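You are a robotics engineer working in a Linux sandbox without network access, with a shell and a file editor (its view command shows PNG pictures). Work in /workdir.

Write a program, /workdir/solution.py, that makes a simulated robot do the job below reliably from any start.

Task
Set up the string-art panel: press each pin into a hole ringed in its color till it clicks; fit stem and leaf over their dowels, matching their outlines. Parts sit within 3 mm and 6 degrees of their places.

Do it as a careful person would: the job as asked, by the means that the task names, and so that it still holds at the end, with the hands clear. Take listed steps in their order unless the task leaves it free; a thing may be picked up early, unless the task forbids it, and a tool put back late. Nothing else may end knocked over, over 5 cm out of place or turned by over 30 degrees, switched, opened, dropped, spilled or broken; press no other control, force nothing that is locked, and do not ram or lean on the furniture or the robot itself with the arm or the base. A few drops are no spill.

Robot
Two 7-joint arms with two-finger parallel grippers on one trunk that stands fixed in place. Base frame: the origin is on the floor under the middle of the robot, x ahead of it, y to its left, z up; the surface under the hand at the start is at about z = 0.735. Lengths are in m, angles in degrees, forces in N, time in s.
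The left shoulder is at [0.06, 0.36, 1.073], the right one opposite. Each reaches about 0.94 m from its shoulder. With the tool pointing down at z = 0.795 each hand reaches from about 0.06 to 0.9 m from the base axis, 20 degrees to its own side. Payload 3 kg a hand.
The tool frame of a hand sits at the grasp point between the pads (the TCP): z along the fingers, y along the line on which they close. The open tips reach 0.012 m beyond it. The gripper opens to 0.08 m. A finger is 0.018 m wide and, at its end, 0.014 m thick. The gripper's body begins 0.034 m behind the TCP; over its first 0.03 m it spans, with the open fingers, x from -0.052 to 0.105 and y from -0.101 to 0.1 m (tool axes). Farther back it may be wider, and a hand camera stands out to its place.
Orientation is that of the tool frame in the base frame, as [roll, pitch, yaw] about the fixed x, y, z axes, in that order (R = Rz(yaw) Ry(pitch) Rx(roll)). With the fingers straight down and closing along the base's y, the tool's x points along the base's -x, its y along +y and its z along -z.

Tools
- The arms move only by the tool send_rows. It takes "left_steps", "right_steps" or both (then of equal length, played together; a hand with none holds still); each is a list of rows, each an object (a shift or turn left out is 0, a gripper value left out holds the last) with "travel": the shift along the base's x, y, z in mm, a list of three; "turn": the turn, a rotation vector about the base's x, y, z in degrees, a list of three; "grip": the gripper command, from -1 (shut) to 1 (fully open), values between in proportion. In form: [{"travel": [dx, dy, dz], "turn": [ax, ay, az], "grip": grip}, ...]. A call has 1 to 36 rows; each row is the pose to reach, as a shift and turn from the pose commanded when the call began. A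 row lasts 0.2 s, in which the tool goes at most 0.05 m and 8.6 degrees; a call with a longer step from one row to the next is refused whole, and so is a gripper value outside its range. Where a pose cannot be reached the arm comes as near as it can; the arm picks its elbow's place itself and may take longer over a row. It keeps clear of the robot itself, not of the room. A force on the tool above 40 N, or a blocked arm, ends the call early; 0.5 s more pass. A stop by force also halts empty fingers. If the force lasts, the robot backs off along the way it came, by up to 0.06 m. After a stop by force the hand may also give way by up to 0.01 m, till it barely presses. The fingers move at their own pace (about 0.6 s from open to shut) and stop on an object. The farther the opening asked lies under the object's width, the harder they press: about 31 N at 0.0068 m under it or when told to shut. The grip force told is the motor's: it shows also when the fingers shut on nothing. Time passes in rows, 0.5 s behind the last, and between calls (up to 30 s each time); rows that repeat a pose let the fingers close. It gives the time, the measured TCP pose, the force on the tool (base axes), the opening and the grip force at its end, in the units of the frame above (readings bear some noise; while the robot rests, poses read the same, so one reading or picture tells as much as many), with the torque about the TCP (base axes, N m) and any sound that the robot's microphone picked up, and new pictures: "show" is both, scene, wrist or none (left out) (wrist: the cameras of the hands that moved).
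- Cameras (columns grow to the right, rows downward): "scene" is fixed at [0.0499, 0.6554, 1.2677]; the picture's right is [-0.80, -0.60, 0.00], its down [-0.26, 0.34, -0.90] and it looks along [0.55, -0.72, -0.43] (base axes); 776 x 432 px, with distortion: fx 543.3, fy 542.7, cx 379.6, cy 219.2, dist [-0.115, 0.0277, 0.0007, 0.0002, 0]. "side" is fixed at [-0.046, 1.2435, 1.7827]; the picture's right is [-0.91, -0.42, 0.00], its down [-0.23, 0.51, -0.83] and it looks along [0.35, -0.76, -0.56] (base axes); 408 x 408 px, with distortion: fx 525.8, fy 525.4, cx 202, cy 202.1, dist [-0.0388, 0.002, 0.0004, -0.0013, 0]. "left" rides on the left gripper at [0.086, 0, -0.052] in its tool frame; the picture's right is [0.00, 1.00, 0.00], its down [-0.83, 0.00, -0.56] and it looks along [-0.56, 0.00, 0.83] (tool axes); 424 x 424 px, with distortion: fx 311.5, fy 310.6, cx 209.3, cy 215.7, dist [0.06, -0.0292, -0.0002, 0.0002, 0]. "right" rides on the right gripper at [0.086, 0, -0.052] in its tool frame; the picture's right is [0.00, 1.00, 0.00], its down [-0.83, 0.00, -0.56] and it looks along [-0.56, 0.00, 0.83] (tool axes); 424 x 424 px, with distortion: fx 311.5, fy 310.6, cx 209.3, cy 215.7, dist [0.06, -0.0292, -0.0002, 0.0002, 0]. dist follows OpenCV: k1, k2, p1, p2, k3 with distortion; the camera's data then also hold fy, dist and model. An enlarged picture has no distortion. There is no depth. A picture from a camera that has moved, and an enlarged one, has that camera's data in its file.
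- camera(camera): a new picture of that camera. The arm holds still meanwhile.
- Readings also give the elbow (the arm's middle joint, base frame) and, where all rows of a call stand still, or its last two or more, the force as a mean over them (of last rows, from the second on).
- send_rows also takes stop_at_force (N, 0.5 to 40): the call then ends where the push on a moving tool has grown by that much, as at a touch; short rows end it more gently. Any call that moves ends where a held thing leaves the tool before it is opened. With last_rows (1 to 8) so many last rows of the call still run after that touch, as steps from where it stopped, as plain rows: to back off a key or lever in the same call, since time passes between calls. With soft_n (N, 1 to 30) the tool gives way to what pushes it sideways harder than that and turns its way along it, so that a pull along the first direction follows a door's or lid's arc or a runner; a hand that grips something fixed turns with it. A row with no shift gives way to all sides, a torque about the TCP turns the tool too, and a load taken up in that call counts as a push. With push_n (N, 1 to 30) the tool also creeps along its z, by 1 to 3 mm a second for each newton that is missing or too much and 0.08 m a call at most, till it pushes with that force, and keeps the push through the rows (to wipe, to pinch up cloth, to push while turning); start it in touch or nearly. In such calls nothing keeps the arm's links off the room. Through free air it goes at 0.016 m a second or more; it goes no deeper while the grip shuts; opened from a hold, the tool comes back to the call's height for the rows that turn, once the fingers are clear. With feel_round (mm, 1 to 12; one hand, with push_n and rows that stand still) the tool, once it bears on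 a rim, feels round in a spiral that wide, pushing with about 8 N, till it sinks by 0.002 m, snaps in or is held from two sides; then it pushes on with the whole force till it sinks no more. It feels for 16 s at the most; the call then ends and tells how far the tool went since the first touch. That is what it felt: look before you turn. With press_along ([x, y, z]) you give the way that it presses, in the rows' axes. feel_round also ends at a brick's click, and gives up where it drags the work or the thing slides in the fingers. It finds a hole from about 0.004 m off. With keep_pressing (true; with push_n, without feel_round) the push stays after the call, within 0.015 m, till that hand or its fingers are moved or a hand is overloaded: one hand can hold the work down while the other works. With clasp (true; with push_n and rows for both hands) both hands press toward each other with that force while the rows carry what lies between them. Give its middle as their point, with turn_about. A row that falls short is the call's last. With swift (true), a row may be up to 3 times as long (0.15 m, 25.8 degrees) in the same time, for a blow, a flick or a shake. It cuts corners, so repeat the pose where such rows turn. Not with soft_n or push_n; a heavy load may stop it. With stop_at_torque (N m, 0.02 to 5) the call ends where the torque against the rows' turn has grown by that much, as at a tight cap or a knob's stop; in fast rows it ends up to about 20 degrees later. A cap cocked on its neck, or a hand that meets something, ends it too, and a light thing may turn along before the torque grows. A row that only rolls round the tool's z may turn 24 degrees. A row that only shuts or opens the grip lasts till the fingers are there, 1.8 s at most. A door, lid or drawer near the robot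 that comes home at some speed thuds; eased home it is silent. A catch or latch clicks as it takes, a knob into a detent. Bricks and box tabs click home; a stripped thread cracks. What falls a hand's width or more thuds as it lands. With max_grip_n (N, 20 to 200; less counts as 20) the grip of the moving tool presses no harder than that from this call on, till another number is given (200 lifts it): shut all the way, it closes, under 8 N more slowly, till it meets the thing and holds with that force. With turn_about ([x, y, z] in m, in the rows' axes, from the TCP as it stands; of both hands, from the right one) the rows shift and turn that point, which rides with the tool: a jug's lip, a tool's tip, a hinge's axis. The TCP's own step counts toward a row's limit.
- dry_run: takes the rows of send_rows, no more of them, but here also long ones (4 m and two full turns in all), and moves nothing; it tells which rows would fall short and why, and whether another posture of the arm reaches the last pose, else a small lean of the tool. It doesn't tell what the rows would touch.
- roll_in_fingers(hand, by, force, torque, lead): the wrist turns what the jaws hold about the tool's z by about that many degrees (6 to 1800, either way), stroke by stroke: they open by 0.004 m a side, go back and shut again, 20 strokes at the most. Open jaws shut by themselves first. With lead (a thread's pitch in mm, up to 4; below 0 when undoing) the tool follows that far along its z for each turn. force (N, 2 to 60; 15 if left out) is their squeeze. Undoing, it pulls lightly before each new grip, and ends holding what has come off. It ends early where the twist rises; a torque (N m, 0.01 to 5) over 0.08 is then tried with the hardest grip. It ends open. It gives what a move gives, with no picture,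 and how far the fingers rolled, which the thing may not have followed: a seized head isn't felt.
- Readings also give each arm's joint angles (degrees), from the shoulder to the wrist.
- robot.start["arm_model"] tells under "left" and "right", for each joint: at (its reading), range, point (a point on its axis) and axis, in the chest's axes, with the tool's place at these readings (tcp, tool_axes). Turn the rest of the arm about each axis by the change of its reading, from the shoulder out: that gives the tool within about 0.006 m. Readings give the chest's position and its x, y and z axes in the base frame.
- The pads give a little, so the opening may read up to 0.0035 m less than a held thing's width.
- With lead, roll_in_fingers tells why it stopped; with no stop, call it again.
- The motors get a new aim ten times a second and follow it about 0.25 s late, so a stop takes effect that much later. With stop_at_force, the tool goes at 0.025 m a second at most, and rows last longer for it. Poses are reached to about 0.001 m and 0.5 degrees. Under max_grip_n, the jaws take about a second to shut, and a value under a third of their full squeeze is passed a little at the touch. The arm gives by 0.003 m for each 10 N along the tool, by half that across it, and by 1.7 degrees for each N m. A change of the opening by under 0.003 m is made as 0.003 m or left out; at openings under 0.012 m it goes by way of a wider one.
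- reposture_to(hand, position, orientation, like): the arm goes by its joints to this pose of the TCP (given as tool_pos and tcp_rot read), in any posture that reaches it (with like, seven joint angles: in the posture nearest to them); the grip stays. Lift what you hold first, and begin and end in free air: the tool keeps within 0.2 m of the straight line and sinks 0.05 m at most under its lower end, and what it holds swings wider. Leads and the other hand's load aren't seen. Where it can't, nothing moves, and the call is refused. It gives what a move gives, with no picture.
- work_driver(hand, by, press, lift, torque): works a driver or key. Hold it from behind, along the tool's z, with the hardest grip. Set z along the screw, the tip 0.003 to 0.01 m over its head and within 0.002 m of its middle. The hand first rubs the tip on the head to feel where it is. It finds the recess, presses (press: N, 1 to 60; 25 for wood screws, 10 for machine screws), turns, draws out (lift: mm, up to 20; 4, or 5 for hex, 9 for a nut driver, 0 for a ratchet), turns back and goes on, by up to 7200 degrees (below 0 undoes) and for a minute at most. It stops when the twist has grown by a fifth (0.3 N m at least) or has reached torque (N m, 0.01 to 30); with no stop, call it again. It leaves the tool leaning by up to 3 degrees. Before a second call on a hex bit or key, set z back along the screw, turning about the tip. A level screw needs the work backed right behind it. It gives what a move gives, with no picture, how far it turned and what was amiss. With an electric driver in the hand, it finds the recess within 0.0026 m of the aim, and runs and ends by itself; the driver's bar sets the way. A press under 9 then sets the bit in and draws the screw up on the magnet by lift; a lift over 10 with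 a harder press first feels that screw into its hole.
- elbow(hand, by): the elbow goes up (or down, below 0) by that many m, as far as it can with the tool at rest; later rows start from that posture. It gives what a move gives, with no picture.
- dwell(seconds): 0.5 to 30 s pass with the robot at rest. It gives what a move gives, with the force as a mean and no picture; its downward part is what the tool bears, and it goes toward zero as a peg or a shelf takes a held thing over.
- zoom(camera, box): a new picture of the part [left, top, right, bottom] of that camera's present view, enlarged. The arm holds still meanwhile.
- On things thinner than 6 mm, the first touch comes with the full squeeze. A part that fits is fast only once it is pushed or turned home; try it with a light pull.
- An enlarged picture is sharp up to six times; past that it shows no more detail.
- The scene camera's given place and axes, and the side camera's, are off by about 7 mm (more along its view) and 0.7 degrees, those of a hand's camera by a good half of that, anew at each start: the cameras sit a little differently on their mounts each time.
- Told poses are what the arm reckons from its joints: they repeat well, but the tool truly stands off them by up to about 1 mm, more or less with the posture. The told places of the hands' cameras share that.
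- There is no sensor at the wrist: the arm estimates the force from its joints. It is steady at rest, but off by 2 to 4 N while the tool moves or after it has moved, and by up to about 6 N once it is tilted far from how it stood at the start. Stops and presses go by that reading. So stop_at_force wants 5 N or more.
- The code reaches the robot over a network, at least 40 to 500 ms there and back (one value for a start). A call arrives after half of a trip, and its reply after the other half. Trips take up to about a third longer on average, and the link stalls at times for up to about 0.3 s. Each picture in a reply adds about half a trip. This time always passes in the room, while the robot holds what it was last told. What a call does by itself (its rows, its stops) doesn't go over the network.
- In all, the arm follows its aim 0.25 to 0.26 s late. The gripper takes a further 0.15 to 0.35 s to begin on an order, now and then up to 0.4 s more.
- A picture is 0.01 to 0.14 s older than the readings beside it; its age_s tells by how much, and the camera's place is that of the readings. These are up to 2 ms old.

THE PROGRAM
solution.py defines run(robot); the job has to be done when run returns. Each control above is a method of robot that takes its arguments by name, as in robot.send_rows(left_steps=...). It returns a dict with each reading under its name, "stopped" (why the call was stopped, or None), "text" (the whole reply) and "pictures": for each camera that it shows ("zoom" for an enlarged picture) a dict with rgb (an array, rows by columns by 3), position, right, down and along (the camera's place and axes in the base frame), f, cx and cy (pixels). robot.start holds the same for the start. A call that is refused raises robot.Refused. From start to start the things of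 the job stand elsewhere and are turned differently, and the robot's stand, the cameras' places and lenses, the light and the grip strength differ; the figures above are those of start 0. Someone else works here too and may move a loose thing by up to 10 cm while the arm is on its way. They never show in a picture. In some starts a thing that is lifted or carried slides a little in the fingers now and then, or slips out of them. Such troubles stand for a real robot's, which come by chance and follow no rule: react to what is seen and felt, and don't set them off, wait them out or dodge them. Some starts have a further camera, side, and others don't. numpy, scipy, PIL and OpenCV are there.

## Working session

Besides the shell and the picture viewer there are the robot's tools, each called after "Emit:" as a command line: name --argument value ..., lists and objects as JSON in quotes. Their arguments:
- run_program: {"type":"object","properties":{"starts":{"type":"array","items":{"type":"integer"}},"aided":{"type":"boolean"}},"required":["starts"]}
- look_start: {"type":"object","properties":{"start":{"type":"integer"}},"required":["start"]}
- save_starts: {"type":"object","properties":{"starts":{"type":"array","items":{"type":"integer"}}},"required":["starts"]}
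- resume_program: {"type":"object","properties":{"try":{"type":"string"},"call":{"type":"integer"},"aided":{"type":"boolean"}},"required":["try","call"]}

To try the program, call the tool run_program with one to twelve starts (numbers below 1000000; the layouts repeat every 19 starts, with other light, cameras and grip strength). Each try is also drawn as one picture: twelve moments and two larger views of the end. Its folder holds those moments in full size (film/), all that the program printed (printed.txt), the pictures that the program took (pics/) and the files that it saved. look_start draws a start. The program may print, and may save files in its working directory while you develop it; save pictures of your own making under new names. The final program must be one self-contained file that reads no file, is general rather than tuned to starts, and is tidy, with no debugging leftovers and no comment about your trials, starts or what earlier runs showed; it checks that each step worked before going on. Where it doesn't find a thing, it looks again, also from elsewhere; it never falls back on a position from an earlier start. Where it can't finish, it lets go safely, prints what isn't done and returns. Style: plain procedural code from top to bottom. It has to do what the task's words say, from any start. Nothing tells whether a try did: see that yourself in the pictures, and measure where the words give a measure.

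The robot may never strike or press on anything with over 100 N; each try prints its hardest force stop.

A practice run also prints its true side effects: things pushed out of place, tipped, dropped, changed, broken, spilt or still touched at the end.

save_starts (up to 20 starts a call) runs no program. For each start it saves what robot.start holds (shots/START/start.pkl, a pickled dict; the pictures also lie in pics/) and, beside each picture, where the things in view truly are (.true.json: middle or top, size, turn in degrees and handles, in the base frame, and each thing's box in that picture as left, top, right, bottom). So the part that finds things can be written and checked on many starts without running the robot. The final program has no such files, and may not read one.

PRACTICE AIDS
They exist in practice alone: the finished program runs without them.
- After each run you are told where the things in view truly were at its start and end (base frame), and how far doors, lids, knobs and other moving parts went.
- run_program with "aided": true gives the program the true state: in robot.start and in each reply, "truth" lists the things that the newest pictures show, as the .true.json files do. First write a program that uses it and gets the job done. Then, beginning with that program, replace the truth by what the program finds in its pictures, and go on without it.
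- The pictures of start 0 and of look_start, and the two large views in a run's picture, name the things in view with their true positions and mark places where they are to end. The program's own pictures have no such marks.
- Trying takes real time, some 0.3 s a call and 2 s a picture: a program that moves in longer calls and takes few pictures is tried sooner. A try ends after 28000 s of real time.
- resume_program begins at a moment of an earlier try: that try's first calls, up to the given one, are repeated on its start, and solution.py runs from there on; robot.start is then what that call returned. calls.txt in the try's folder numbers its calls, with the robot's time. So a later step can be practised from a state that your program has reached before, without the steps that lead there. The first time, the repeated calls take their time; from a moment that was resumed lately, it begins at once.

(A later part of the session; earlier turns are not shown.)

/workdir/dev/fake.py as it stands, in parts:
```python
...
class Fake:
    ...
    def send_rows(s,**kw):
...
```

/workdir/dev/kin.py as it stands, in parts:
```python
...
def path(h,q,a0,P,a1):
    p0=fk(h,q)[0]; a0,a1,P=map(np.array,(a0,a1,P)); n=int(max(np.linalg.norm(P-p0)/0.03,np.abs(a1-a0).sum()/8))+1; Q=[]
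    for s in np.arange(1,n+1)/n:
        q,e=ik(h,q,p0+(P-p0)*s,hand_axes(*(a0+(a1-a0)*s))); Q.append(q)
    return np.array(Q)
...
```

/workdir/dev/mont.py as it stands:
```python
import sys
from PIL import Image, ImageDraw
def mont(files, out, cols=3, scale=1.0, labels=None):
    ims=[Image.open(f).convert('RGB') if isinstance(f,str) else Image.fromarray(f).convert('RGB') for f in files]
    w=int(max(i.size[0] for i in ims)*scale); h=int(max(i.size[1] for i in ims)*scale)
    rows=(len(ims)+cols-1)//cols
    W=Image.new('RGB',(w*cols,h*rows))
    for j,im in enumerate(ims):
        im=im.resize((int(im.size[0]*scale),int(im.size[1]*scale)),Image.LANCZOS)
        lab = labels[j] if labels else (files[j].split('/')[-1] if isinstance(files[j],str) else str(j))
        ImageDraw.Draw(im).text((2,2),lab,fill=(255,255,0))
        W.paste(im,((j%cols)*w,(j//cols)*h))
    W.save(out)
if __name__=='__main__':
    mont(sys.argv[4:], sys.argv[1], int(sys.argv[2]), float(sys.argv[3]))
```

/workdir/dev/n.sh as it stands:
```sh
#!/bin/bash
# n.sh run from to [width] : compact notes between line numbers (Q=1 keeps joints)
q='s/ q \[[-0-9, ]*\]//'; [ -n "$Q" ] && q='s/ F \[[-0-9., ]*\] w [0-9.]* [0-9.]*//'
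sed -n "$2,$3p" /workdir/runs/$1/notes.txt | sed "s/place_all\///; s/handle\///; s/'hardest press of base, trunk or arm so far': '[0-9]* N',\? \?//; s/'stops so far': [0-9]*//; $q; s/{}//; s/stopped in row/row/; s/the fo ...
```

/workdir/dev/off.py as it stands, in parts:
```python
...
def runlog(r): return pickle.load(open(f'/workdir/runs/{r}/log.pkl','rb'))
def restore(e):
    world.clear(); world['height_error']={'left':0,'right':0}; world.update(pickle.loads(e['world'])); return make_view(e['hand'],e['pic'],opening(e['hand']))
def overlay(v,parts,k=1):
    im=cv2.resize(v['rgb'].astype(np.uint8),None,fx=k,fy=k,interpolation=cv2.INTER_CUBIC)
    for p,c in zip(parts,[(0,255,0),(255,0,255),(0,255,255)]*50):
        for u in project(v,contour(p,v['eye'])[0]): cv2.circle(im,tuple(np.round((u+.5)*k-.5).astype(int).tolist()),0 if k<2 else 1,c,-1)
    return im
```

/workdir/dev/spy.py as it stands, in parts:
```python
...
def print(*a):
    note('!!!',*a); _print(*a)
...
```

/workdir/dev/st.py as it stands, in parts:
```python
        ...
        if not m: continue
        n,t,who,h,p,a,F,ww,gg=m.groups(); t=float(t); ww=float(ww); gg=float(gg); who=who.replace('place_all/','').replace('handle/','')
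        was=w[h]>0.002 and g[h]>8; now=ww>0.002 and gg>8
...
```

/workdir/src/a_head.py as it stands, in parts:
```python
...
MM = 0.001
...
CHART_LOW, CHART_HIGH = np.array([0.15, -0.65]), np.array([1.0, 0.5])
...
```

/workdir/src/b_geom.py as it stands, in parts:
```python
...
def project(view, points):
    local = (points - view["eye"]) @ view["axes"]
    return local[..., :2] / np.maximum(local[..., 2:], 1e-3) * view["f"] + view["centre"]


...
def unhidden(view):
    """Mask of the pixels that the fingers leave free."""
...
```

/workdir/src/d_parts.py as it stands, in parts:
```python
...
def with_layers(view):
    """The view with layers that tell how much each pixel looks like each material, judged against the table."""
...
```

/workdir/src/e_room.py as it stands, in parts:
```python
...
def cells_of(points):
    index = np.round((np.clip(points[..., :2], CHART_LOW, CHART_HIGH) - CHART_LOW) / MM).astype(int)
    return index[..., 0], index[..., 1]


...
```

```bash
cd /workdir && sed -n 52,68p runs/006_start0/notes.txt | sed "s/'hardest press.*N',//; s/ q \[[-0-9, ]*\]//" | cut -c1-170; grep -n -B3 "heard" runs/010_start13/notes.txt | sed "s/'hardest press.*N',//; s/place_all\///; s/handle\///; s/ q \[[-0-9, ]*\]//; s/'stops so far': [0-9]*//" | cut -c1-150 | head -42
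```

```text
41 60.4  R 2 [0.5729, -0.1516, 0.7816] [0.0, -3.9, -0.1] F [-0.9, 0.8, 5.0] w 0.013 30.8 
42 61.4  R 2 [0.5731, -0.1514, 0.7806] [0.0, -3.9, -0.1] F [-0.2, 1.1, 4.3] w 0.013 31.3 
43 62.4  R 2 [0.573, -0.1514, 0.7797] [0.0, -3.9, -0.1] F [-0.9, 1.0, 4.8] w 0.013 31.6 
44 63.4  R 2 [0.573, -0.1514, 0.7794] [0.0, -3.9, -0.1] F [-1.4, 0.8, 6.3] w 0.013 30.5 
45 64.4  R 2 [0.573, -0.1516, 0.7787] [0.0, -3.9, -0.1] F [-1.7, 0.4, 7.8] w 0.013 30.8 
46 65.5  R 2 [0.5731, -0.1516, 0.7786] [0.0, -3.9, -0.1] F [-2.1, 0.2, 9.0] w 0.013 30.5 
47 66.5  R 2 [0.5732, -0.1516, 0.7781] [0.0, -4.1, -0.2] F [-0.7, 1.0, 10.7] w 0.013 31.2 
48 67.5  R 2 [0.5734, -0.1515, 0.7773] [0.0, -3.9, -0.1] F [-2.1, -0.9, 12.4] w 0.013 30.7 
49 68.5  R 2 [0.5732, -0.1515, 0.7761] [0.0, -4.0, -0.2] F [-0.7, -0.1, 10.1] w 0.013 30.6 
50 69.5  R 2 [0.5732, -0.1517, 0.7744] [0.0, -3.9, -0.1] F [-2.6, -0.7, 8.8] w 0.013 31.0 {'heard': 'snap'}
51 70.5  R 2 [0.5732, -0.1517, 0.7742] [0.0, -4.0, -0.2] F [-1.2, 0.5, 9.1] w 0.013 30.8 
52 71.5  R 2 [0.5734, -0.1515, 0.7737] [0.0, -4.1, -0.2] F [-1.5, 0.0, 10.6] w 0.013 30.8 
53 72.5  R 2 [0.5735, -0.1515, 0.7736] [0.0, -4.0, -0.2] F [-2.0, -0.1, 11.5] w 0.013 30.8 
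54 73.5  R 2 [0.5738, -0.1515, 0.7734] [0.0, -4.1, -0.2] F [-1.2, -1.7, 13.2] w 0.013 31.2 
55 74.5  R 2 [0.574, -0.1517, 0.773] [0.0, -4.2, -0.2] F [-2.8, -2.3, 15.5] w 0.013 30.7 
56 75.6  R 2 [0.574, -0.1517, 0.7728] [0.0, -4.2, -0.2] F [-3.5, -2.5, 17.5] w 0.013 30.9 
57 76.6  R 2 [0.5742, -0.1516, 0.7726] [-0.1, -4.2, -0.0] F [-4.4, -3.3, 20.1] w 0.013 31.0 
107-95 142.9 insert_pin/press_home R 4 [0.5067, -0.2018, 0.7768] [50.2, -4.0, 0.5] F [-1.2, 0.7, 2.6] w 0.0128 27.0 
108-96 144.9 insert_pin/press_home R 7 [0.5068, -0.2017, 0.7717] [50.2, -4.0, 0.5] F [-5.3, -0.4, 15.3] w 0.0128 27.4 
109-97 145.9 insert_pin/press_home R 2 [0.5067, -0.2017, 0.7712] [50.2, -4.1, 0.6] F [-4.2, -0.1, 18.1] w 0.0128 26.8 
110:98 146.9 insert_pin/press_home R 2 [0.5069, -0.202, 0.768] [50.2, -4.0, 0.5] F [-4.2, 0.1, 16.0] w 0.0128 26.9 {'heard': 'snap'}
--
334-281 451.3 insert_pin/press_home R 4 [0.5364, -0.2176, 0.7835] [49.9, -4.0, 0.8] F [-1.2, -0.2, 2.8] w 0.0128 27.4 { }
335-282 453.3 insert_pin/press_home R 7 [0.537, -0.2172, 0.7779] [49.9, -4.2, 0.9] F [-1.2, 1.9, 13.8] w 0.0128 26.9 { }
336-283 454.3 insert_pin/press_home R 2 [0.5369, -0.2172, 0.777] [49.9, -4.3, 0.9] F [-1.6, 2.3, 16.7] w 0.0128 26.8 { }
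337:284 455.3 insert_pin/press_home R 2 [0.537, -0.2172, 0.774] [49.9, -4.2, 0.9] F [-0.5, 1.3, 12.4] w 0.0128 27.1 {'heard': 'snap',  }
--
377-318 507.8 insert_pin/press_home R 4 [0.5891, -0.1659, 0.782] [50.0, -1.6, 0.4] F [-0.4, -0.9, 2.5] w 0.0132 26.9 { }
378-319 509.8 insert_pin/press_home R 7 [0.5895, -0.1658, 0.775] [50.0, -1.5, 0.3] F [-3.2, -1.5, 9.3] w 0.0132 26.7 { }
379-320 510.9 insert_pin/press_home R 2 [0.5893, -0.1657, 0.7736] [50.0, -1.7, 0.4] F [-0.5, -1.2, 9.5] w 0.0132 26.7 { }
380:321 511.9 insert_pin/press_home R 2 [0.5893, -0.1657, 0.7719] [50.0, -1.7, 0.4] F [-0.7, -0.7, 11.5] w 0.0132 26.4 {'heard': 'snap',  }
--
421-355 563.5 insert_pin/press_home R 4 [0.5688, -0.0804, 0.7821] [50.0, -1.2, 0.6] F [-2.3, 0.3, 2.0] w 0.0132 26.6 { }
422-356 565.5 insert_pin/press_home R 7 [0.5689, -0.0808, 0.7767] [50.0, -1.3, 0.7] F [-1.9, -0.4, 12.3] w 0.0132 27.4 { }
423-357 566.6 insert_pin/press_home R 2 [0.569, -0.0805, 0.7746] [50.0, -1.2, 0.7] F [-1.3, -0.4, 11.8] w 0.0132 26.5 { }
424:358 567.6 insert_pin/press_home R 2 [0.5691, -0.0806, 0.7727] [50.0, -1.3, 0.7] F [-0.6, -0.4, 12.0] w 0.0132 26.9 {'heard': 'snap',  }
--
498-415 651.2 insert_pin/press_home R 4 [0.4806, -0.1183, 0.7841] [49.8, 2.0, 0.6] F [-0.6, 0.9, 3.1] w 0.0128 26.4 { }
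499-416 653.3 insert_pin/press_home R 7 [0.4806, -0.1184, 0.7766] [49.8, 2.1, 0.5] F [-2.5, 1.8, 9.7] w 0.0128 27.1 { }
500-417 654.3 insert_pin/press_home R 2 [0.4809, -0.1184, 0.7759] [49.8, 1.9, 0.6] F [-0.7, 2.4, 11.7] w 0.0128 27.0 { }
501:418 655.3 insert_pin/press_home R 2 [0.4809, -0.1185, 0.7736] [49.8, 1.9, 0.6] F [-0.3, 2.5, 10.5] w 0.0128 26.8 {'heard': 'snap',  }
--
596-483 745.2 insert_pin R 2 [0.5325, -0.0672, 0.7897] [50.0, -3.9, 0.5] F [-2.8, 0.0, 1.3] w 0.0128 27.3 { }
597-484 746.6 insert_pin/press_home R 4 [0.5327, -0.0667, 0.7844] [50.1, -3.9, 0.5] F [-0.5, 0.9, 2.7] w 0.0128 26.5 { }
598-485 748.6 insert_pin/press_home R 7 [0.533, -0.0668, 0.7786] [50.0, -3.9, 0.5] F [-2.6, 0.7, 11.2] w 0.0128 26.4 { }
599:486 749.6 insert_pin/press_home R 2 [0.5333, -0.067, 0.7753] [50.0, -3.9, 0.5] F [-3.0, 0.3, 9.9] w 0.0128 27.0 {'heard': 'snap',  }
--
673-550 856.2 insert_pin/press_home R 7 [0.4989, -0.0814, 0.7783] [50.1, -4.1, 0.3] F [-2.8, 0.2, 14.9] w 0.0128 26.6 { }
674-551 857.2 insert_pin/press_home R 2 [0.4985, -0.082, 0.7771] [50.1, -4.2, 0.4] F [-2.2, -0.9, 17.1] w 0.0128 26.5 { }
675-552 858.2 insert_pin/press_home R 2 [0.4992, -0.0813, 0.7742] [50.2, -4.1, 0.3] F [-3.6, -1.4, 15.3] w 0.0128 26.9 { }
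676:553 859.3 insert_pin/press_home R 2 [0.4991, -0.0817, 0.7726] [50.2, -4.2, 0.4] F [-1.4, -0.5, 15.4] w 0.0128 27.1 {'heard': 'snap',  }
--
716-587 908.5 insert_pin/press_home R 4 [0.4779, -0.1667, 0.783] [50.1, -3.2, 0.6] F [-1.0, 1.1, 2.6] w 0.0128 27.0 { }
717-588 910.5 insert_pin/press_home R 7 [0.4782, -0.1664, 0.7769] [50.0, -3.4, 0.6] F [-0.3, 0.6, 10.7] w 0.0128 27.2 { }
718-589 911.5 insert_pin/press_home R 2 [0.4779, -0.1666, 0.7748] [50.1, -3.4, 0.6] F [0.9, 1.2, 9.1] w 0.0128 26.9 { }
719:590 912.5 insert_pin/press_home R 2 [0.4782, -0.1664, 0.773] [50.1, -3.3, 0.6] F [0.1, 0.9, 11.7] w 0.0128 26.8 {'heard': 'snap',  }
```

```bash
cd /workdir && sed -n 70,78p runs/011_start20/calls.txt | cut -c1-220; dev/n.sh 011_start29 86 100 170
```

```text
70 152.7 s send_rows
71 155.1 s send_rows
72 156.7 s send_rows
73 158.0 s send_rows
74 159.8 s send_rows
75 162.2 s send_rows
76 163.5 s send_rows
77 164.9 s send_rows
78 166.4 s send_rows
78 140.0 ins/travel R 2 [0.641 -0.2167 0.8082] [50.0 0.1 -0.2] F [-0.8 1.8 0.7] w 0.0132 31.7 
79 ins/look zoom right [160 194 250 284]
80 ins/in_hand/in_hand/look zoom right [127 240 277 390]
   held orange [0.8 0.1 3.8] ax [-0.001 0.0 1.0] d [0.6 -0.4 -0.3] m 0.87 s 0.00
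81 142.5 ins R 2 [0.6411 -0.2157 0.787] [49.9 -0.1 0.2] F [-1.1 -0.1 0.2] w 0.0132 32.0 
82 144.5 ins/lower_in R 8 [0.641 -0.2154 0.78] [49.9 -0.1 0.1] F [0.3 1.1 1.5] w 0.0132 31.8 {"row 7 (right hand): force
83 145.7 ins/press_pin/grip R 2 [0.6409 -0.2163 0.7802] [49.9 -0.1 0.1] F [-0.4 1.3 1.5] w 0.0211 0.0 
84 146.7 ins/press_pin R 2 [0.6404 -0.2169 0.798] [50.0 -0.1 0.1] F [0.2 1.0 0.4] w 0.0211 0.3 
85 148.1 ins/press_pin/grip R 2 [0.6404 -0.2169 0.7979] [49.9 -0.1 0.1] F [0.2 1.0 0.4] w 0.0 24.2 
86 150.1 ins/press_pin R 7 [0.6423 -0.2162 0.7918] [50.0 -0.4 0.3] F [-2.2 1.1 14.2] w 0.0 24.6 
87 151.1 ins/press_pin R 2 [0.6421 -0.2158 0.7912] [50.0 -0.5 0.4] F [-2.3 1.0 18.3] w 0.0 24.6 
88 152.1 ins/press_pin R 2 [0.6422 -0.2158 0.7909] [50.0 -0.5 0.4] F [-2.6 1.0 20.1] w 0.0 24.7 
89 153.3 ins/press_pin R 3 [0.6428 -0.2158 0.7904] [49.9 -0.5 0.4] F [-6.4 -0.1 29.4] w 0.0 24.9 
90 154.9 ins/press_pin R 5 [0.6399 -0.2168 0.8069] [50.0 -0.1 0.1] F [-0.3 1.3 0.5] w 0.0 24.4 
!!! Setback: the orange pin did not click
```

```bash
cd /workdir && cp solution.py /tmp/solution_dev_backup.py && cat > solution.py <<'EOF'
import numpy as np
def run(robot):
    r=robot.start; F0=np.array(r['right_wrist_force']); print('start',r['right_tool_pos'],F0)
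    tot=np.zeros(3)
    def step(d,n=2):
        nonlocal tot
        d=np.array(d,float); tot=tot+d
        k=int(np.linalg.norm(d)/2.5)+1
        rows=[{'travel':(d*(i+1)/k).tolist()} for i in range(k)]
        r=robot.send_rows(right_steps=rows+rows[-1:])
        print(tot.round(1).tolist(),r['right_tool_pos'],r['right_wrist_force'],r['right_torque'],r.get('heard'),(r['stopped'] or '')[-60:-36])
        return r
    r=step([0,0,-10])
    for i in range(14):
        F=np.array(r['right_wrist_force'])-F0
        if r.get('heard') or r['stopped']: break
        r=step([0.4*F[0],0.4*F[1],-1.5 if np.linalg.norm(F[:2])<3 else 0])
    step([0,0,30])
EOF
```

```text
(no output)
```

Emit:
resume_program --try "011_start29" --call 85 --aided true

```text
start 29: the program ran to its end; ended at 160 s after 9 calls; force stops 0; side effects: none; picture: runs/012_start29/film.png
truly, at the start (base frame, m): string-art panel middle [0.668, -0.14, 0.749], turned -90.0 degrees; stem cutout middle [0.73, -0.313, 0.741], turned -31.0 degrees; leaf cutout middle [0.644, -0.319, 0.741], turned 129.0 degrees; string pin middle [0.513, -0.162, 0.741], turned 154.0 degrees; string pin middle [0.573, -0.298, 0.741], turned -85.0 degrees; string pin middle [0.5, -0.066, 0.741], turned -131.0 degrees; string pin middle [0.485, 0.077, 0.741], turned -173.0 degrees; string pin middle [0.817, 0.044, 0.741], turned -140.0 degrees; string pin middle [0.529, 0.021, 0.741], turned -142.0 degrees; string pin middle [0.531, -0.213, 0.741], turned -56.0 degrees; string pin middle [0.675, -0.014, 0.741], turned -124.0 degrees; string pin middle [0.81, -0.16, 0.741], turned -123.0 degrees; string pin middle [0.803, -0.248, 0.741], turned -67.0 degrees; floss pack middle [0.653, 0.152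, 0.743], turned 7.0 degrees; nail tin middle [0.558, 0.15, 0.743], turned -6.0 degrees; kit box inner wall middle [0.658, 0.231, 0.736], turned to -0.0 degrees (shut 90.0, open 0.0)
truly, at the end (base frame, m): string-art panel middle [0.668, -0.14, 0.749], turned -90.0 degrees; stem cutout middle [0.73, -0.313, 0.741], turned -31.0 degrees; leaf cutout middle [0.644, -0.319, 0.741], turned 129.0 degrees; string pin middle [0.639, -0.216, 0.758], turned 60.0 degrees; string pin middle [0.655, -0.014, 0.741], turned 121.0 degrees; string pin middle [0.5, -0.066, 0.741], turned -131.0 degrees; string pin middle [0.485, 0.077, 0.741], turned -173.0 degrees; string pin middle [0.817, 0.044, 0.741], turned -140.0 degrees; string pin middle [0.529, 0.021, 0.741], turned -142.0 degrees; string pin middle [0.531, -0.213, 0.741], turned -56.0 degrees; string pin middle [0.679, -0.016, 0.742], turned -82.0 degrees; string pin middle [0.81, -0.16, 0.741], turned -123.0 degrees; string pin middle [0.803, -0.248, 0.741], turned -67.0 degrees; kit box left side middle [0.555, 0.393, 0.736], turned to -0.0 degrees (shut 90.0, open 0.0); pin holder middle [0.648, 0.04, 0.745], turned -90.0 degrees; kit box left back ear middle [0.555, 0.496, 0.736], turned to 0.0 degrees (shut 90.0, open 0.0)
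truly, parts that move: kit box inner wall turns from 90 (shut) to 0 (open) degrees: -0 at the start, -0 to -0 on the way, -0 at the end; kit box left side turns from 90 (shut) to 0 (open) degrees: -0 at the start, -0 to -0 on the way, -0 at the end; kit box left back ear turns from 90 (shut) to 0 (open) degrees: 0 at the start, 0 to 0 on the way, 0 at the end; kit box left front ear turns from 90 (shut) to 0 (open) degrees: -0 at the start, -0 to -0 on the way, -0 at the end; kit box wall top turns from 90 (shut) to 0 (open) degrees: -0 at the start, -0 to -0 on the way, -0 at the end
start [0.6404, -0.2169, 0.7982] [0.2 1.  0.4]
[0.0, 0.0, -10.0] [0.6418, -0.2162, 0.7923] [-1.7, 0.8, 7.8] [-0.02, 0.04, -0.03] None 
[-0.8, -0.1, -11.5] [0.642, -0.2162, 0.7921] [-1.6, 1.0, 11.2] [-0.11, 0.05, -0.05] None 
[-1.5, -0.1, -13.0] [0.6407, -0.2161, 0.7915] [-1.7, 0.4, 12.2] [-0.09, -0.03, -0.04] None 
[-2.2, -0.3, -14.5] [0.6404, -0.2169, 0.7911] [-1.7, 0.4, 14.4] [-0.13, 0.0, -0.02] None 
[-3.0, -0.6, -16.0] [0.6401, -0.2167, 0.7907] [-1.4, 0.6, 16.8] [-0.14, -0.01, 0.03] None 
[-3.6, -0.7, -17.5] [0.6401, -0.2169, 0.7904] [-1.4, 0.4, 18.7] [-0.13, 0.0, 0.03] None 
[-4.3, -1.0, -19.0] [0.6394, -0.2168, 0.7902] [-0.4, 0.2, 21.1] [-0.13, 0.0, -0.02] None 
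[-4.5, -1.3, -20.5] [0.6393, -0.2172, 0.7867] [-0.4, 1.2, 16.7] [-0.12, -0.03, -0.01] snap 
[-4.5, -1.3, 9.5] [0.6365, -0.2184, 0.8071] [-0.5, 0.6, -0.5] [-0.01, 0.0, -0.12] None
```

Emit:
resume_program --try "011_start20" --call 74 --aided true

```text
start 20: the program ran to its end; ended at 172 s after 6 calls; force stops 0; side effects: none; picture: runs/013_start20/film.png
truly, at the start (base frame, m): string-art panel middle [0.509, -0.081, 0.749], turned -93.0 degrees; stem cutout middle [0.346, -0.195, 0.741], turned 136.0 degrees; leaf cutout middle [0.542, -0.272, 0.741], turned -55.0 degrees; string pin middle [0.348, 0.107, 0.741], turned -165.0 degrees; string pin middle [0.363, 0.011, 0.741], turned -166.0 degrees; string pin middle [0.636, 0.088, 0.741], turned 143.0 degrees; string pin middle [0.335, 0.212, 0.741], turned -83.0 degrees; string pin middle [0.673, 0.184, 0.741], turned 32.0 degrees; string pin middle [0.637, -0.262, 0.741], turned 7.0 degrees; string pin middle [0.458, 0.114, 0.759], turned -111.0 degrees; string pin middle [0.375, 0.156, 0.741], turned 179.0 degrees; string pin middle [0.313, 0.045, 0.741], turned 146.0 degrees; string pin middle [0.647, -0.061, 0.741], turned -43.0 degrees; floss pack middle [0.503, 0.202, 0.743], turned 7.0 degrees; pumpkin plaque middle [0.604, 0.201, 0.743], turned -10.0 degrees; kit box inner wall middle [0.508, 0.281, 0.736], turned to -0.0 degrees (shut 90.0, open 0.0)
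truly, at the end (base frame, m): string-art panel middle [0.51, -0.081, 0.749], turned -93.0 degrees; stem cutout middle [0.346, -0.195, 0.741], turned 136.0 degrees; leaf cutout middle [0.542, -0.272, 0.741], turned -55.0 degrees; string pin middle [0.348, 0.107, 0.741], turned -165.0 degrees; string pin middle [0.446, -0.139, 0.758], turned -141.0 degrees; string pin middle [0.636, 0.088, 0.741], turned 143.0 degrees; string pin middle [0.335, 0.212, 0.741], turned -83.0 degrees; string pin middle [0.673, 0.184, 0.741], turned 32.0 degrees; string pin middle [0.637, -0.262, 0.741], turned 7.0 degrees; string pin middle [0.458, 0.114, 0.759], turned -111.0 degrees; string pin middle [0.375, 0.156, 0.741], turned 179.0 degrees; string pin middle [0.313, 0.045, 0.741], turned 146.0 degrees; string pin middle [0.647, -0.061, 0.741], turned -43.0 degrees; pin holder middle [0.498, 0.09, 0.745], turned -90.0 degrees; kit box middle [0.508, 0.443, 0.736], turned 0.0 degrees; kit box left side middle [0.405, 0.443, 0.736], turned to -0.0 degrees (shut 90.0, open 0.0)
truly, parts that move: kit box inner wall turns from 90 (shut) to 0 (open) degrees: -0 at the start, -0 to -0 on the way, -0 at the end; kit box left side turns from 90 (shut) to 0 (open) degrees: -0 at the start, -0 to -0 on the way, -0 at the end; kit box front wall turns from 90 (shut) to 0 (open) degrees: -0 at the start, -0 to -0 on the way, -0 at the end; kit box right front ear turns from 90 (shut) to 0 (open) degrees: -0 at the start, -0 to -0 on the way, -0 at the end
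start [0.4445, -0.1402, 0.7955] [ 0.6 -0.9  0.3]
[0.0, 0.0, -10.0] [0.4454, -0.1397, 0.7907] [-0.4, -1.4, 13.0] [0.08, 0.2, 0.15] None 
[-0.4, -0.2, -11.5] [0.445, -0.1398, 0.7904] [-0.4, -0.3, 14.4] [0.01, 0.2, 0.12] None 
[-0.8, 0.0, -13.0] [0.445, -0.1391, 0.7899] [0.9, -1.2, 18.8] [0.04, 0.22, 0.09] None 
[-0.7, -0.1, -14.5] [0.4451, -0.1393, 0.7898] [0.6, -0.9, 19.7] [0.04, 0.21, 0.1] None 
[-0.7, -0.1, -16.0] [0.4444, -0.1401, 0.786] [-1.3, -2.7, 16.3] [0.05, 0.18, 0.08] snap 
[-0.7, -0.1, 14.0] [0.4442, -0.1402, 0.81] [0.8, 0.3, 0.5] [-0.09, 0.04, 0.07] None
```

```bash
cd /workdir/dev && cat > /tmp/l.py <<'EOF'
import sys; sys.path.insert(0,'/workdir/dev')
from off import *
for r in (19,20,26,29):
    L=runlog(f'011_start{r}'); seen={}
    for e in L:
        for t in e['truth'] or []:
            if t['name']=='string pin' and t['centre'][2]>0.745:
                seen.setdefault((tuple(np.round(t['centre'],2)[:2]),round(t['centre'][2],3),tuple(np.round(t['size'],3))),[]).append(e['n'])
    print(r)
    for k,v in seen.items():
        if abs(k[1]-0.7575)>0.001: print('  ',k,v[:1],v[-1:],len(v))
print(L[-1]['truth'][:2])
EOF
python3 /tmp/l.py | sed 's/np.float64//g' | cut -c1-600
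```

```text
19
   (((0.54), (-0.04)), 0.915, ((0.014), (0.014), (0.033))) [56] [265] 3
   (((0.59), (-0.04)), 0.948, ((0.014), (0.014), (0.033))) [65] [382] 4
   (((0.57), (-0.15)), 0.793, ((0.014), (0.014), (0.033))) [68] [69] 2
   (((0.54), (-0.04)), 0.919, ((0.014), (0.014), (0.033))) [92] [226] 3
   (((0.59), (-0.04)), 0.947, ((0.014), (0.014), (0.033))) [102] [464] 5
   (((0.49), (-0.11)), 0.793, ((0.014), (0.014), (0.033))) [105] [106] 2
   (((0.51), (-0.15)), 0.793, ((0.014), (0.014), (0.033))) [140] [141] 2
   (((0.59), (-0.05)), 0.948, ((0.014), (0.014), (0.033))) [172] [172] 1
   (((0.54), (-0.17)), 0.792, ((0.014), (0.014), (0.033))) [175] [176] 2
   (((0.54), (-0.04)), 0.914, ((0.014), (0.014), (0.033))) [202] [202] 1
   (((0.59), (-0.05)), 0.947, ((0.014), (0.014), (0.033))) [211] [274] 2
   (((0.59), (-0.05)), 0.759, ((0.014), (0.014), (0.033))) [216] [468] 47
   (((0.59), (-0.07)), 0.793, ((0.014), (0.014), (0.033))) [239] [240] 2
   (((0.59), (-0.07)), 0.76, ((0.014), (0.014), (0.033))) [250] [423] 31
   (((0.59), (-0.11)), 0.793, ((0.014), (0.014), (0.033))) [277] [278] 2
   (((0.59), (-0.11)), 0.761, ((0.014), (0.014), (0.033))) [291] [423] 24
   (((0.53), (-0.04)), 0.921, ((0.014), (0.014), (0.033))) [319] [319] 1
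   (((0.48), (-0.06)), 0.793, ((0.014), (0.014), (0.033))) [332] [333] 2
   (((0.53), (-0.04)), 0.92, ((0.014), (0.014), (0.033))) [372] [372] 1
   (((0.53), (-0.04)), 0.914, ((0.014), (0.014), (0.033))) [410] [410] 1
   (((0.59), (-0.11)), 0.794, ((0.014), (0.014), (0.033))) [422] [461] 4
   (((0.59), (-0.06)), 0.76, ((0.014), (0.014), (0.033))) [434] [468] 10
   (((0.54), (-0.04)), 0.916, ((0.014), (0.014), (0.033))) [448] [448] 1
   (((0.57), (-0.03)), 0.794, ((0.014), (0.014), (0.033))) [467] [468] 2
   (((0.61), (-0.08)), 0.76, ((0.014), (0.014), (0.033))) [476] [750] 77
   (((0.59), (-0.04)), 0.76, ((0.014), (0.014), (0.033))) [476] [861] 106
   (((0.61), (-0.08)), 0.759, ((0.014), (0.014), (0.033))) [758] [762] 3
   (((0.61), (-0.07)), 0.76, ((0.014), (0.014), (0.033))) [770] [774] 3
   (((0.61), (-0.07)), 0.759, ((0.014), (0.014), (0.033))) [782] [786] 3
   (((0.6), (-0.07)), 0.76, ((0.014), (0.014), (0.033))) [800] [813] 5
   (((0.6), (-0.07)), 0.759, ((0.014), (0.014), (0.033))) [824] [861] 15
20
   (((0.46), (0.11)), 0.759, ((0.014), (0.014), (0.033))) [5] [86] 24
   (((0.5), (-0.04)), 0.914, ((0.014), (0.014), (0.033))) [56] [1103] 5
   (((0.54), (-0.04)), 0.948, ((0.014), (0.014), (0.033))) [65] [1078] 6
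   (((0.45), (-0.14)), 0.794, ((0.014), (0.014), (0.033))) [68] [1082] 22
   (((0.45), (-0.14)), 0.761, ((0.014), (0.014), (0.033))) [82] [217] 27
   (((0.48), (-0.16)), 0.793, ((0.014), (0.014), (0.033))) [94] [95] 2
   (((0.5), (-0.04)), 0.919, ((0.014), (0.014), (0.033))) [118] [275] 3
   (((0.54), (-0.04)), 0.947, ((0.014), (0.014), (0.033))) [128] [285] 4
   (((0.43), (-0.1)), 0.793, ((0.014), (0.014), (0.033))) [131] [132] 2
   (((0.54), (-0.1)), 0.793, ((0.014), (0.014), (0.033))) [168] [169] 2
   (((0.54), (-0.1)), 0.762, ((0.014), (0.014), (0.033))) [182] [285] 19
   (((0.5), (-0.07)), 0.76, ((0.014), (0.014), (0.033))) [192] [289] 19
   (((0.54), (-0.04)), 0.949, ((0.014), (0.014), (0.033))) [213] [213] 1
   (((0.5), (-0.04)), 0.915, ((0.014), (0.014), (0.033))) [240] [1034] 5
   (((0.45), (-0.14)), 0.793, ((0.014), (0.014), (0.033))) [253] [1116] 8
   (((0.54), (-0.1)), 0.794, ((0.014), (0.014), (0.033))) [288] [289] 2
   (((0.54), (-0.1)), 0.761, ((0.014), (0.014), (0.033))) [288] [289] 2
   (((0.51), (-0.07)), 0.76, ((0.014), (0.014), (0.033))) [301] [1082] 114
   (((0.5), (-0.04)), 0.913, ((0.014), (0.014), (0.033))) [315] [315] 1
   (((0.52), (-0.02)), 0.794, ((0.014), (0.014), (0.033))) [328] [329] 2
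   (((0.5), (-0.04)), 0.916, ((0.014), (0.014), (0.033))) [561] [1069] 5
   (((0.54), (-0.03)), 0.948, ((0.014), (0.014), (0.033))) [570] [1043] 8
   (((0.54), (-0.03)), 0.949, ((0.014), (0.014), (0.033))) [606] [606] 1
   (((0.51), (-0.06)), 0.76, ((0.014), (0.014), (0.033))) [654] [1177] 55
   (((0.5), (-0.04)), 0.92, ((0.014), (0.014), (0.033))) [742] [742] 1
   (((0.46), (-0.01)), 0.793, ((0.014), (0.014), (0.033))) [847] [848] 2
   (((0.46), (-0.02)), 0.761, ((0.014), (0.014), (0.033))) [867] [931] 13
   (((0.46), (-0.01)), 0.761, ((0.014), (0.014), (0.033))) [941] [1167] 51
   (((0.54), (-0.03)), 0.947, ((0.014), (0.014), (0.033))) [1112] [1112] 1
   (((0.46), (-0.01)), 0.762, ((0.014), (0.014), (0.033))) [1177] [1177] 1
26
   (((0.5), (-0.04)), 0.915, ((0.014), (0.014), (0.033))) [54] [273] 6
   (((0.5), (-0.04)), 0.948, ((0.014), (0.014), (0.033))) [63] [109] 2
   (((0.44), (-0.16)), 0.793, ((0.014), (0.014), (0.033))) [66] [67] 2
   (((0.47), (-0.15)), 0.793, ((0.014), (0.014), (0.033))) [112] [113] 2
   (((0.47), (-0.15)), 0.762, ((0.014), (0.014), (0.033))) [128] [184] 11
   (((0.49), (-0.04)), 0.947, ((0.014), (0.014), (0.033))) [149] [149] 1
   (((0.49), (-0.11)), 0.793, ((0.014), (0.014), (0.033))) [152] [153] 2
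   (((0.49), (-0.05)), 0.947, ((0.014), (0.014), (0.033))) [184] [184] 1
   (((0.47), (-0.15)), 0.794, ((0.014), (0.014), (0.033))) [187] [188] 2
   (((0.47), (-0.15)), 0.761, ((0.014), (0.014), (0.033))) [187] [188] 2
   (((0.5), (-0.14)), 0.759, ((0.014), (0.014), (0.033))) [198] [778] 119
   (((0.49), (-0.05)), 0.948, ((0.014), (0.014), (0.033))) [221] [221] 1
   (((0.38), (-0.12)), 0.794, ((0.014), (0.014), (0.033))) [224] [225] 2
   (((0.48), (-0.06)), 0.947, ((0.014), (0.014), (0.033))) [282] [282] 1
   (((0.39), (-0.16)), 0.793, ((0.014), (0.014), (0.033))) [285] [286] 2
   (((0.5), (-0.04)), 0.919, ((0.014), (0.014), (0.033))) [323] [499] 4
   (((0.48), (-0.06)), 0.949, ((0.014), (0.014), (0.033))) [333] [509] 4
   (((0.46), (-0.04)), 0.795, ((0.014), (0.014), (0.033))) [336] [337] 2
   (((0.4), (-0.04)), 0.795, ((0.014), (0.014), (0.033))) [388] [389] 2
   (((0.4), (-0.04)), 0.762, ((0.014), (0.014), (0.033))) [404] [778] 80
   (((0.48), (-0.08)), 0.794, ((0.014), (0.014), (0.033))) [443] [444] 2
   (((0.43), (-0.03)), 0.795, ((0.014), (0.014), (0.033))) [512] [513] 2
29
   (((0.64), (-0.04)), 0.919, ((0.014), (0.014), (0.033))) [66] [237] 4
   (((0.69), (-0.1)), 0.949, ((0.014), (0.014), (0.033))) [76] [965] 9
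   (((0.64), (-0.22)), 0.794, ((0.014), (0.014), (0.033))) [79] [794] 12
   (((0.64), (-0.22)), 0.762, ((0.014), (0.014), (0.033))) [93] [118] 7
   (((0.64), (-0.04)), 0.916, ((0.014), (0.014), (0.033))) [105] [781] 8
   (((0.69), (-0.1)), 0.948, ((0.014), (0.014), (0.033))) [114] [790] 6
   (((0.64), (-0.22)), 0.795, ((0.014), (0.014), (0.033))) [117] [757] 6
   (((0.7), (-0.09)), 0.947, ((0.014), (0.014), (0.033))) [152] [152] 1
   (((0.69), (-0.1)), 0.947, ((0.014), (0.014), (0.033))) [187] [351] 2
   (((0.67), (-0.2)), 0.793, ((0.014), (0.014), (0.033))) [190] [191] 2
   (((0.67), (-0.2)), 0.761, ((0.014), (0.014), (0.033))) [205] [251] 9
   (((0.66), (-0.01)), 0.75, ((0.014), (0.014), (0.033))) [226] [594] 75
   (((0.7), (-0.1)), 0.948, ((0.014), (0.014), (0.033))) [247] [670] 4
   (((0.67), (-0.2)), 0.795, ((0.014), (0.014), (0.033))) [250] [286] 4
   (((0.69), (-0.12)), 0.793, ((0.014), (0.014), (0.033))) [292] [293] 2
   (((0.69), (-0.12)), 0.761, ((0.014), (0.014), (0.033))) [309] [444] 27
   (((0.64), (-0.04)), 0.915, ((0.014), (0.014), (0.033))) [342] [744] 5
   (((0.64), (-0.22)), 0.793, ((0.014), (0.014), (0.033))) [354] [580] 4
   (((0.67), (-0.2)), 0.794, ((0.014), (0.014), (0.033))) [436] [437] 2
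   (((0.7), (-0.12)), 0.794, ((0.014), (0.014), (0.033))) [443] [444] 2
   (((0.53), (-0.02)), 0.751, ((0.014), (0.014), (0.033))) [454] [1083] 156
   (((0.74), (-0.08)), 0.759, ((0.014), (0.014), (0.033))) [468] [1083] 152
   (((0.69), (-0.16)), 0.794, ((0.014), (0.014), (0.033))) [542] [543] 2
   (((0.69), (-0.17)), 0.762, ((0.014), (0.014), (0.033))) [556] [720] 40
   (((0.7), (-0.1)), 0.949, ((0.014), (0.014), (0.033))) [709] [709] 1
   (((0.63), (-0.22)), 0.794, ((0.014), (0.014), (0.033))) [712] [713] 2
   (((0.69), (-0.17)), 0.795, ((0.014), (0.014), (0.033))) [719] [720] 2
   (((0.64), (-0.04)), 0.917, ((0.014), (0.014), (0.033))) [942] [942] 1
   (((0.63), (-0.21)), 0.796, ((0.014), (0.014), (0.033))) [954] [955] 2
   (((0.69), (-0.17)), 0.794, ((0.014), (0.014), (0.033))) [961] [961] 1
   (((0.69), (-0.17)), 0.793, ((0.014), (0.014), (0.033))) [962] [962] 1
   (((0.58), (-0.16)), 0.794, ((0.014), (0.014), (0.033))) [968] [969] 2
   (((0.58), (-0.16)), 0.762, ((0.014), (0.014), (0.033))) [982] [1083] 28
[{'name': 'string-art panel', 'centre': [0.667, -0.142, 0.749], 'size': [0.21, 0.21, 0.028], 'yaw': -94.0, 'tilt': 0, 'foot_top_z': [0.735, 0.763]}, {'name': 'stem cutout', 'centre': [0.73, -0.313, 0.741], 'size': [0.024, 0.045, 0.012], 'yaw': -31.0, 'tilt': 0, 'foot_top_z': [0.735, 0.747]}]
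```

```bash
cd /workdir/dev && cat > t18.py <<'EOF'
from off import *
cases=[(19,(0.59,-0.05,0.759),216,468),(19,(0.61,-0.08,0.76),476,750),(20,(0.50,-0.07,0.76),192,289),(20,(0.51,-0.06,0.76),654,1177),(26,(0.50,-0.14,0.759),198,778),(29,(0.66,-0.01,0.75),226,594),(29,(0.53,-0.02,0.751),454,1083),(29,(0.74,-0.08,0.759),468,1083)]
ims=[];lab=[];logs={}
for r,p,a,b in cases:
    L=logs.setdefault(r,None) or runlog(f'011_start{r}'); logs={r:L}
    best=(0,None)
    for e in L:
        if not a<=e['n']<=b or 'in_hand' in e['who']: continue
        v=restore(e); u=project(v,np.array(p)); res=v['f']/np.linalg.norm(v['eye']-p)
        if u.min()>0.02*res and u.max()<424-0.02*res and unhidden(v)[int(u[1]),int(u[0])] and res>best[0]: best=(res,e,v,u)
    res,e,v,u=best; h=0.04*res
    M=np.array([[h/150,0,u[0]-h],[0,h/150,u[1]-h]])
    ims.append(cv2.warpAffine(v['rgb'].astype(np.uint8),M,(300,300),flags=cv2.WARP_INVERSE_MAP|cv2.INTER_CUBIC)); lab.append(f"{r} {e['n']} {res/1000:.1f}px/mm")
mont(ims,'/tmp/a.png',4,1,lab)
EOF
python3 t18.py
```

```text
(no output)
```

View /tmp/a.png

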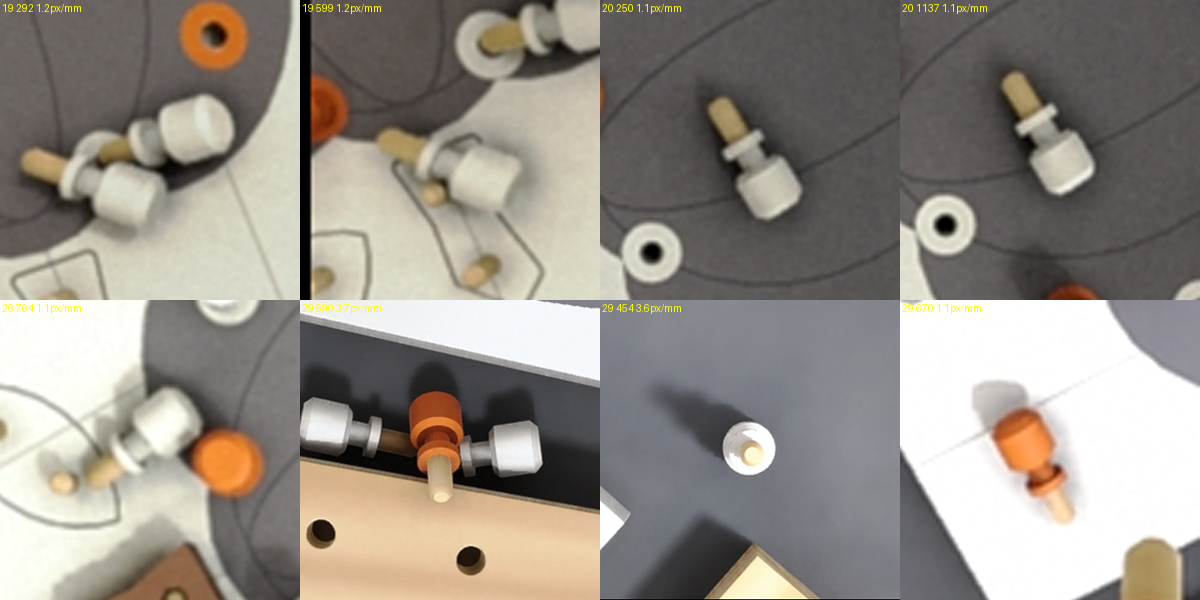

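```bash
cd /workdir && dev/n.sh 011_start19 607 619 200; cd dev; cat > t19.py <<'EOF'
from off import *
L=runlog(sys.argv[1]); ims=[]
for n in sys.argv[2].split(','):
    i=[e['n'] for e in L].index(int(n)); e=L[i]
    v0=restore(L[i-1]); v0=with_layers(v0); ims+= [v0['rgb'].astype(np.uint8), np.dstack([v0['table']*255]*3).astype(np.uint8)]
    v=restore(e); size=np.round((CHART_HIGH-CHART_LOW)/MM).astype(int)+1
    bare=np.unpackbits(e['bare'])[:size.prod()].reshape(size); p=e['fits'][0][0]; a,b=cells_of(p['at'])
    ims+=[cv2.resize(np.dstack([bare[a-53:a+53,b-53:b+53][::-1,::-1]*255]*3).astype(np.uint8),None,fx=4,fy=4,interpolation=0),overlay(v,[e['fits'][0][2]])]
mont(ims,'/tmp/a.png',4,0.7)
EOF
python3 t19.py 011_start19 509
```

```text
502 949.3 inspect/hover/make_way/park/travel L 14 [0.37 0.0241 0.9417] [-37.8 11.5 0.1] F [-0.8 -1.7 0.4] w 0.0238 0.1 
503 952.9 inspect/hover/make_way/park/travel L 14 [0.4604 0.3999 0.9796] [-89.9 0.1 0.1] F [-0.4 -4.2 1.5] w 0.0238 0.1 
504 957.8 inspect/hover/travel R 21 [0.5237 0.1681 0.8978] [20.2 24.0 -0.1] F [1.2 -0.7 0.4] w 0.0 25.3 
505 inspect/look zoom right [140 85 292 237]
   fit orange [477.8 142.0 742.5] ax [-0.806 0.573 -0.147] d [-0.1 -0.2 -0.0] m 0.89 s 1.00
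506 960.0 pick/grip R 2 [0.5239 0.1679 0.898] [20.2 23.9 -0.2] F [1.3 -0.7 0.4] w 0.037 0.2 
507 963.8 pick/travel R 15 [0.4728 0.1444 0.8249] [104.8 0.2 -0.3] F [1.2 0.0 1.5] w 0.037 0.2 
508 965.1 pick/travel R 3 [0.4731 0.1449 0.7776] [104.7 0.2 -0.3] F [-0.4 -1.8 1.7] w 0.037 0.0 
509 pick/look zoom right [144 190 310 356]
   fit orange [477.8 142.4 742.7] ax [-0.807 0.57 -0.152] d [0.0 0.4 0.2] m 0.62 s 1.00
510 967.2 pick R 3 [0.4741 0.1448 0.7674] [104.7 0.2 -0.4] F [1.2 0.2 3.2] w 0.037 0.1 {"row 2 (right hand): force
!!! Setback: the fingers met something beside the orange part (row 2 (right hand): force
511 968.5 recover/rise R 3 [0.4735 0.145 0.8254] [104.7 0.0 -0.1] F [0.3 0.5 -0.1] w 0.037 0.0 
```

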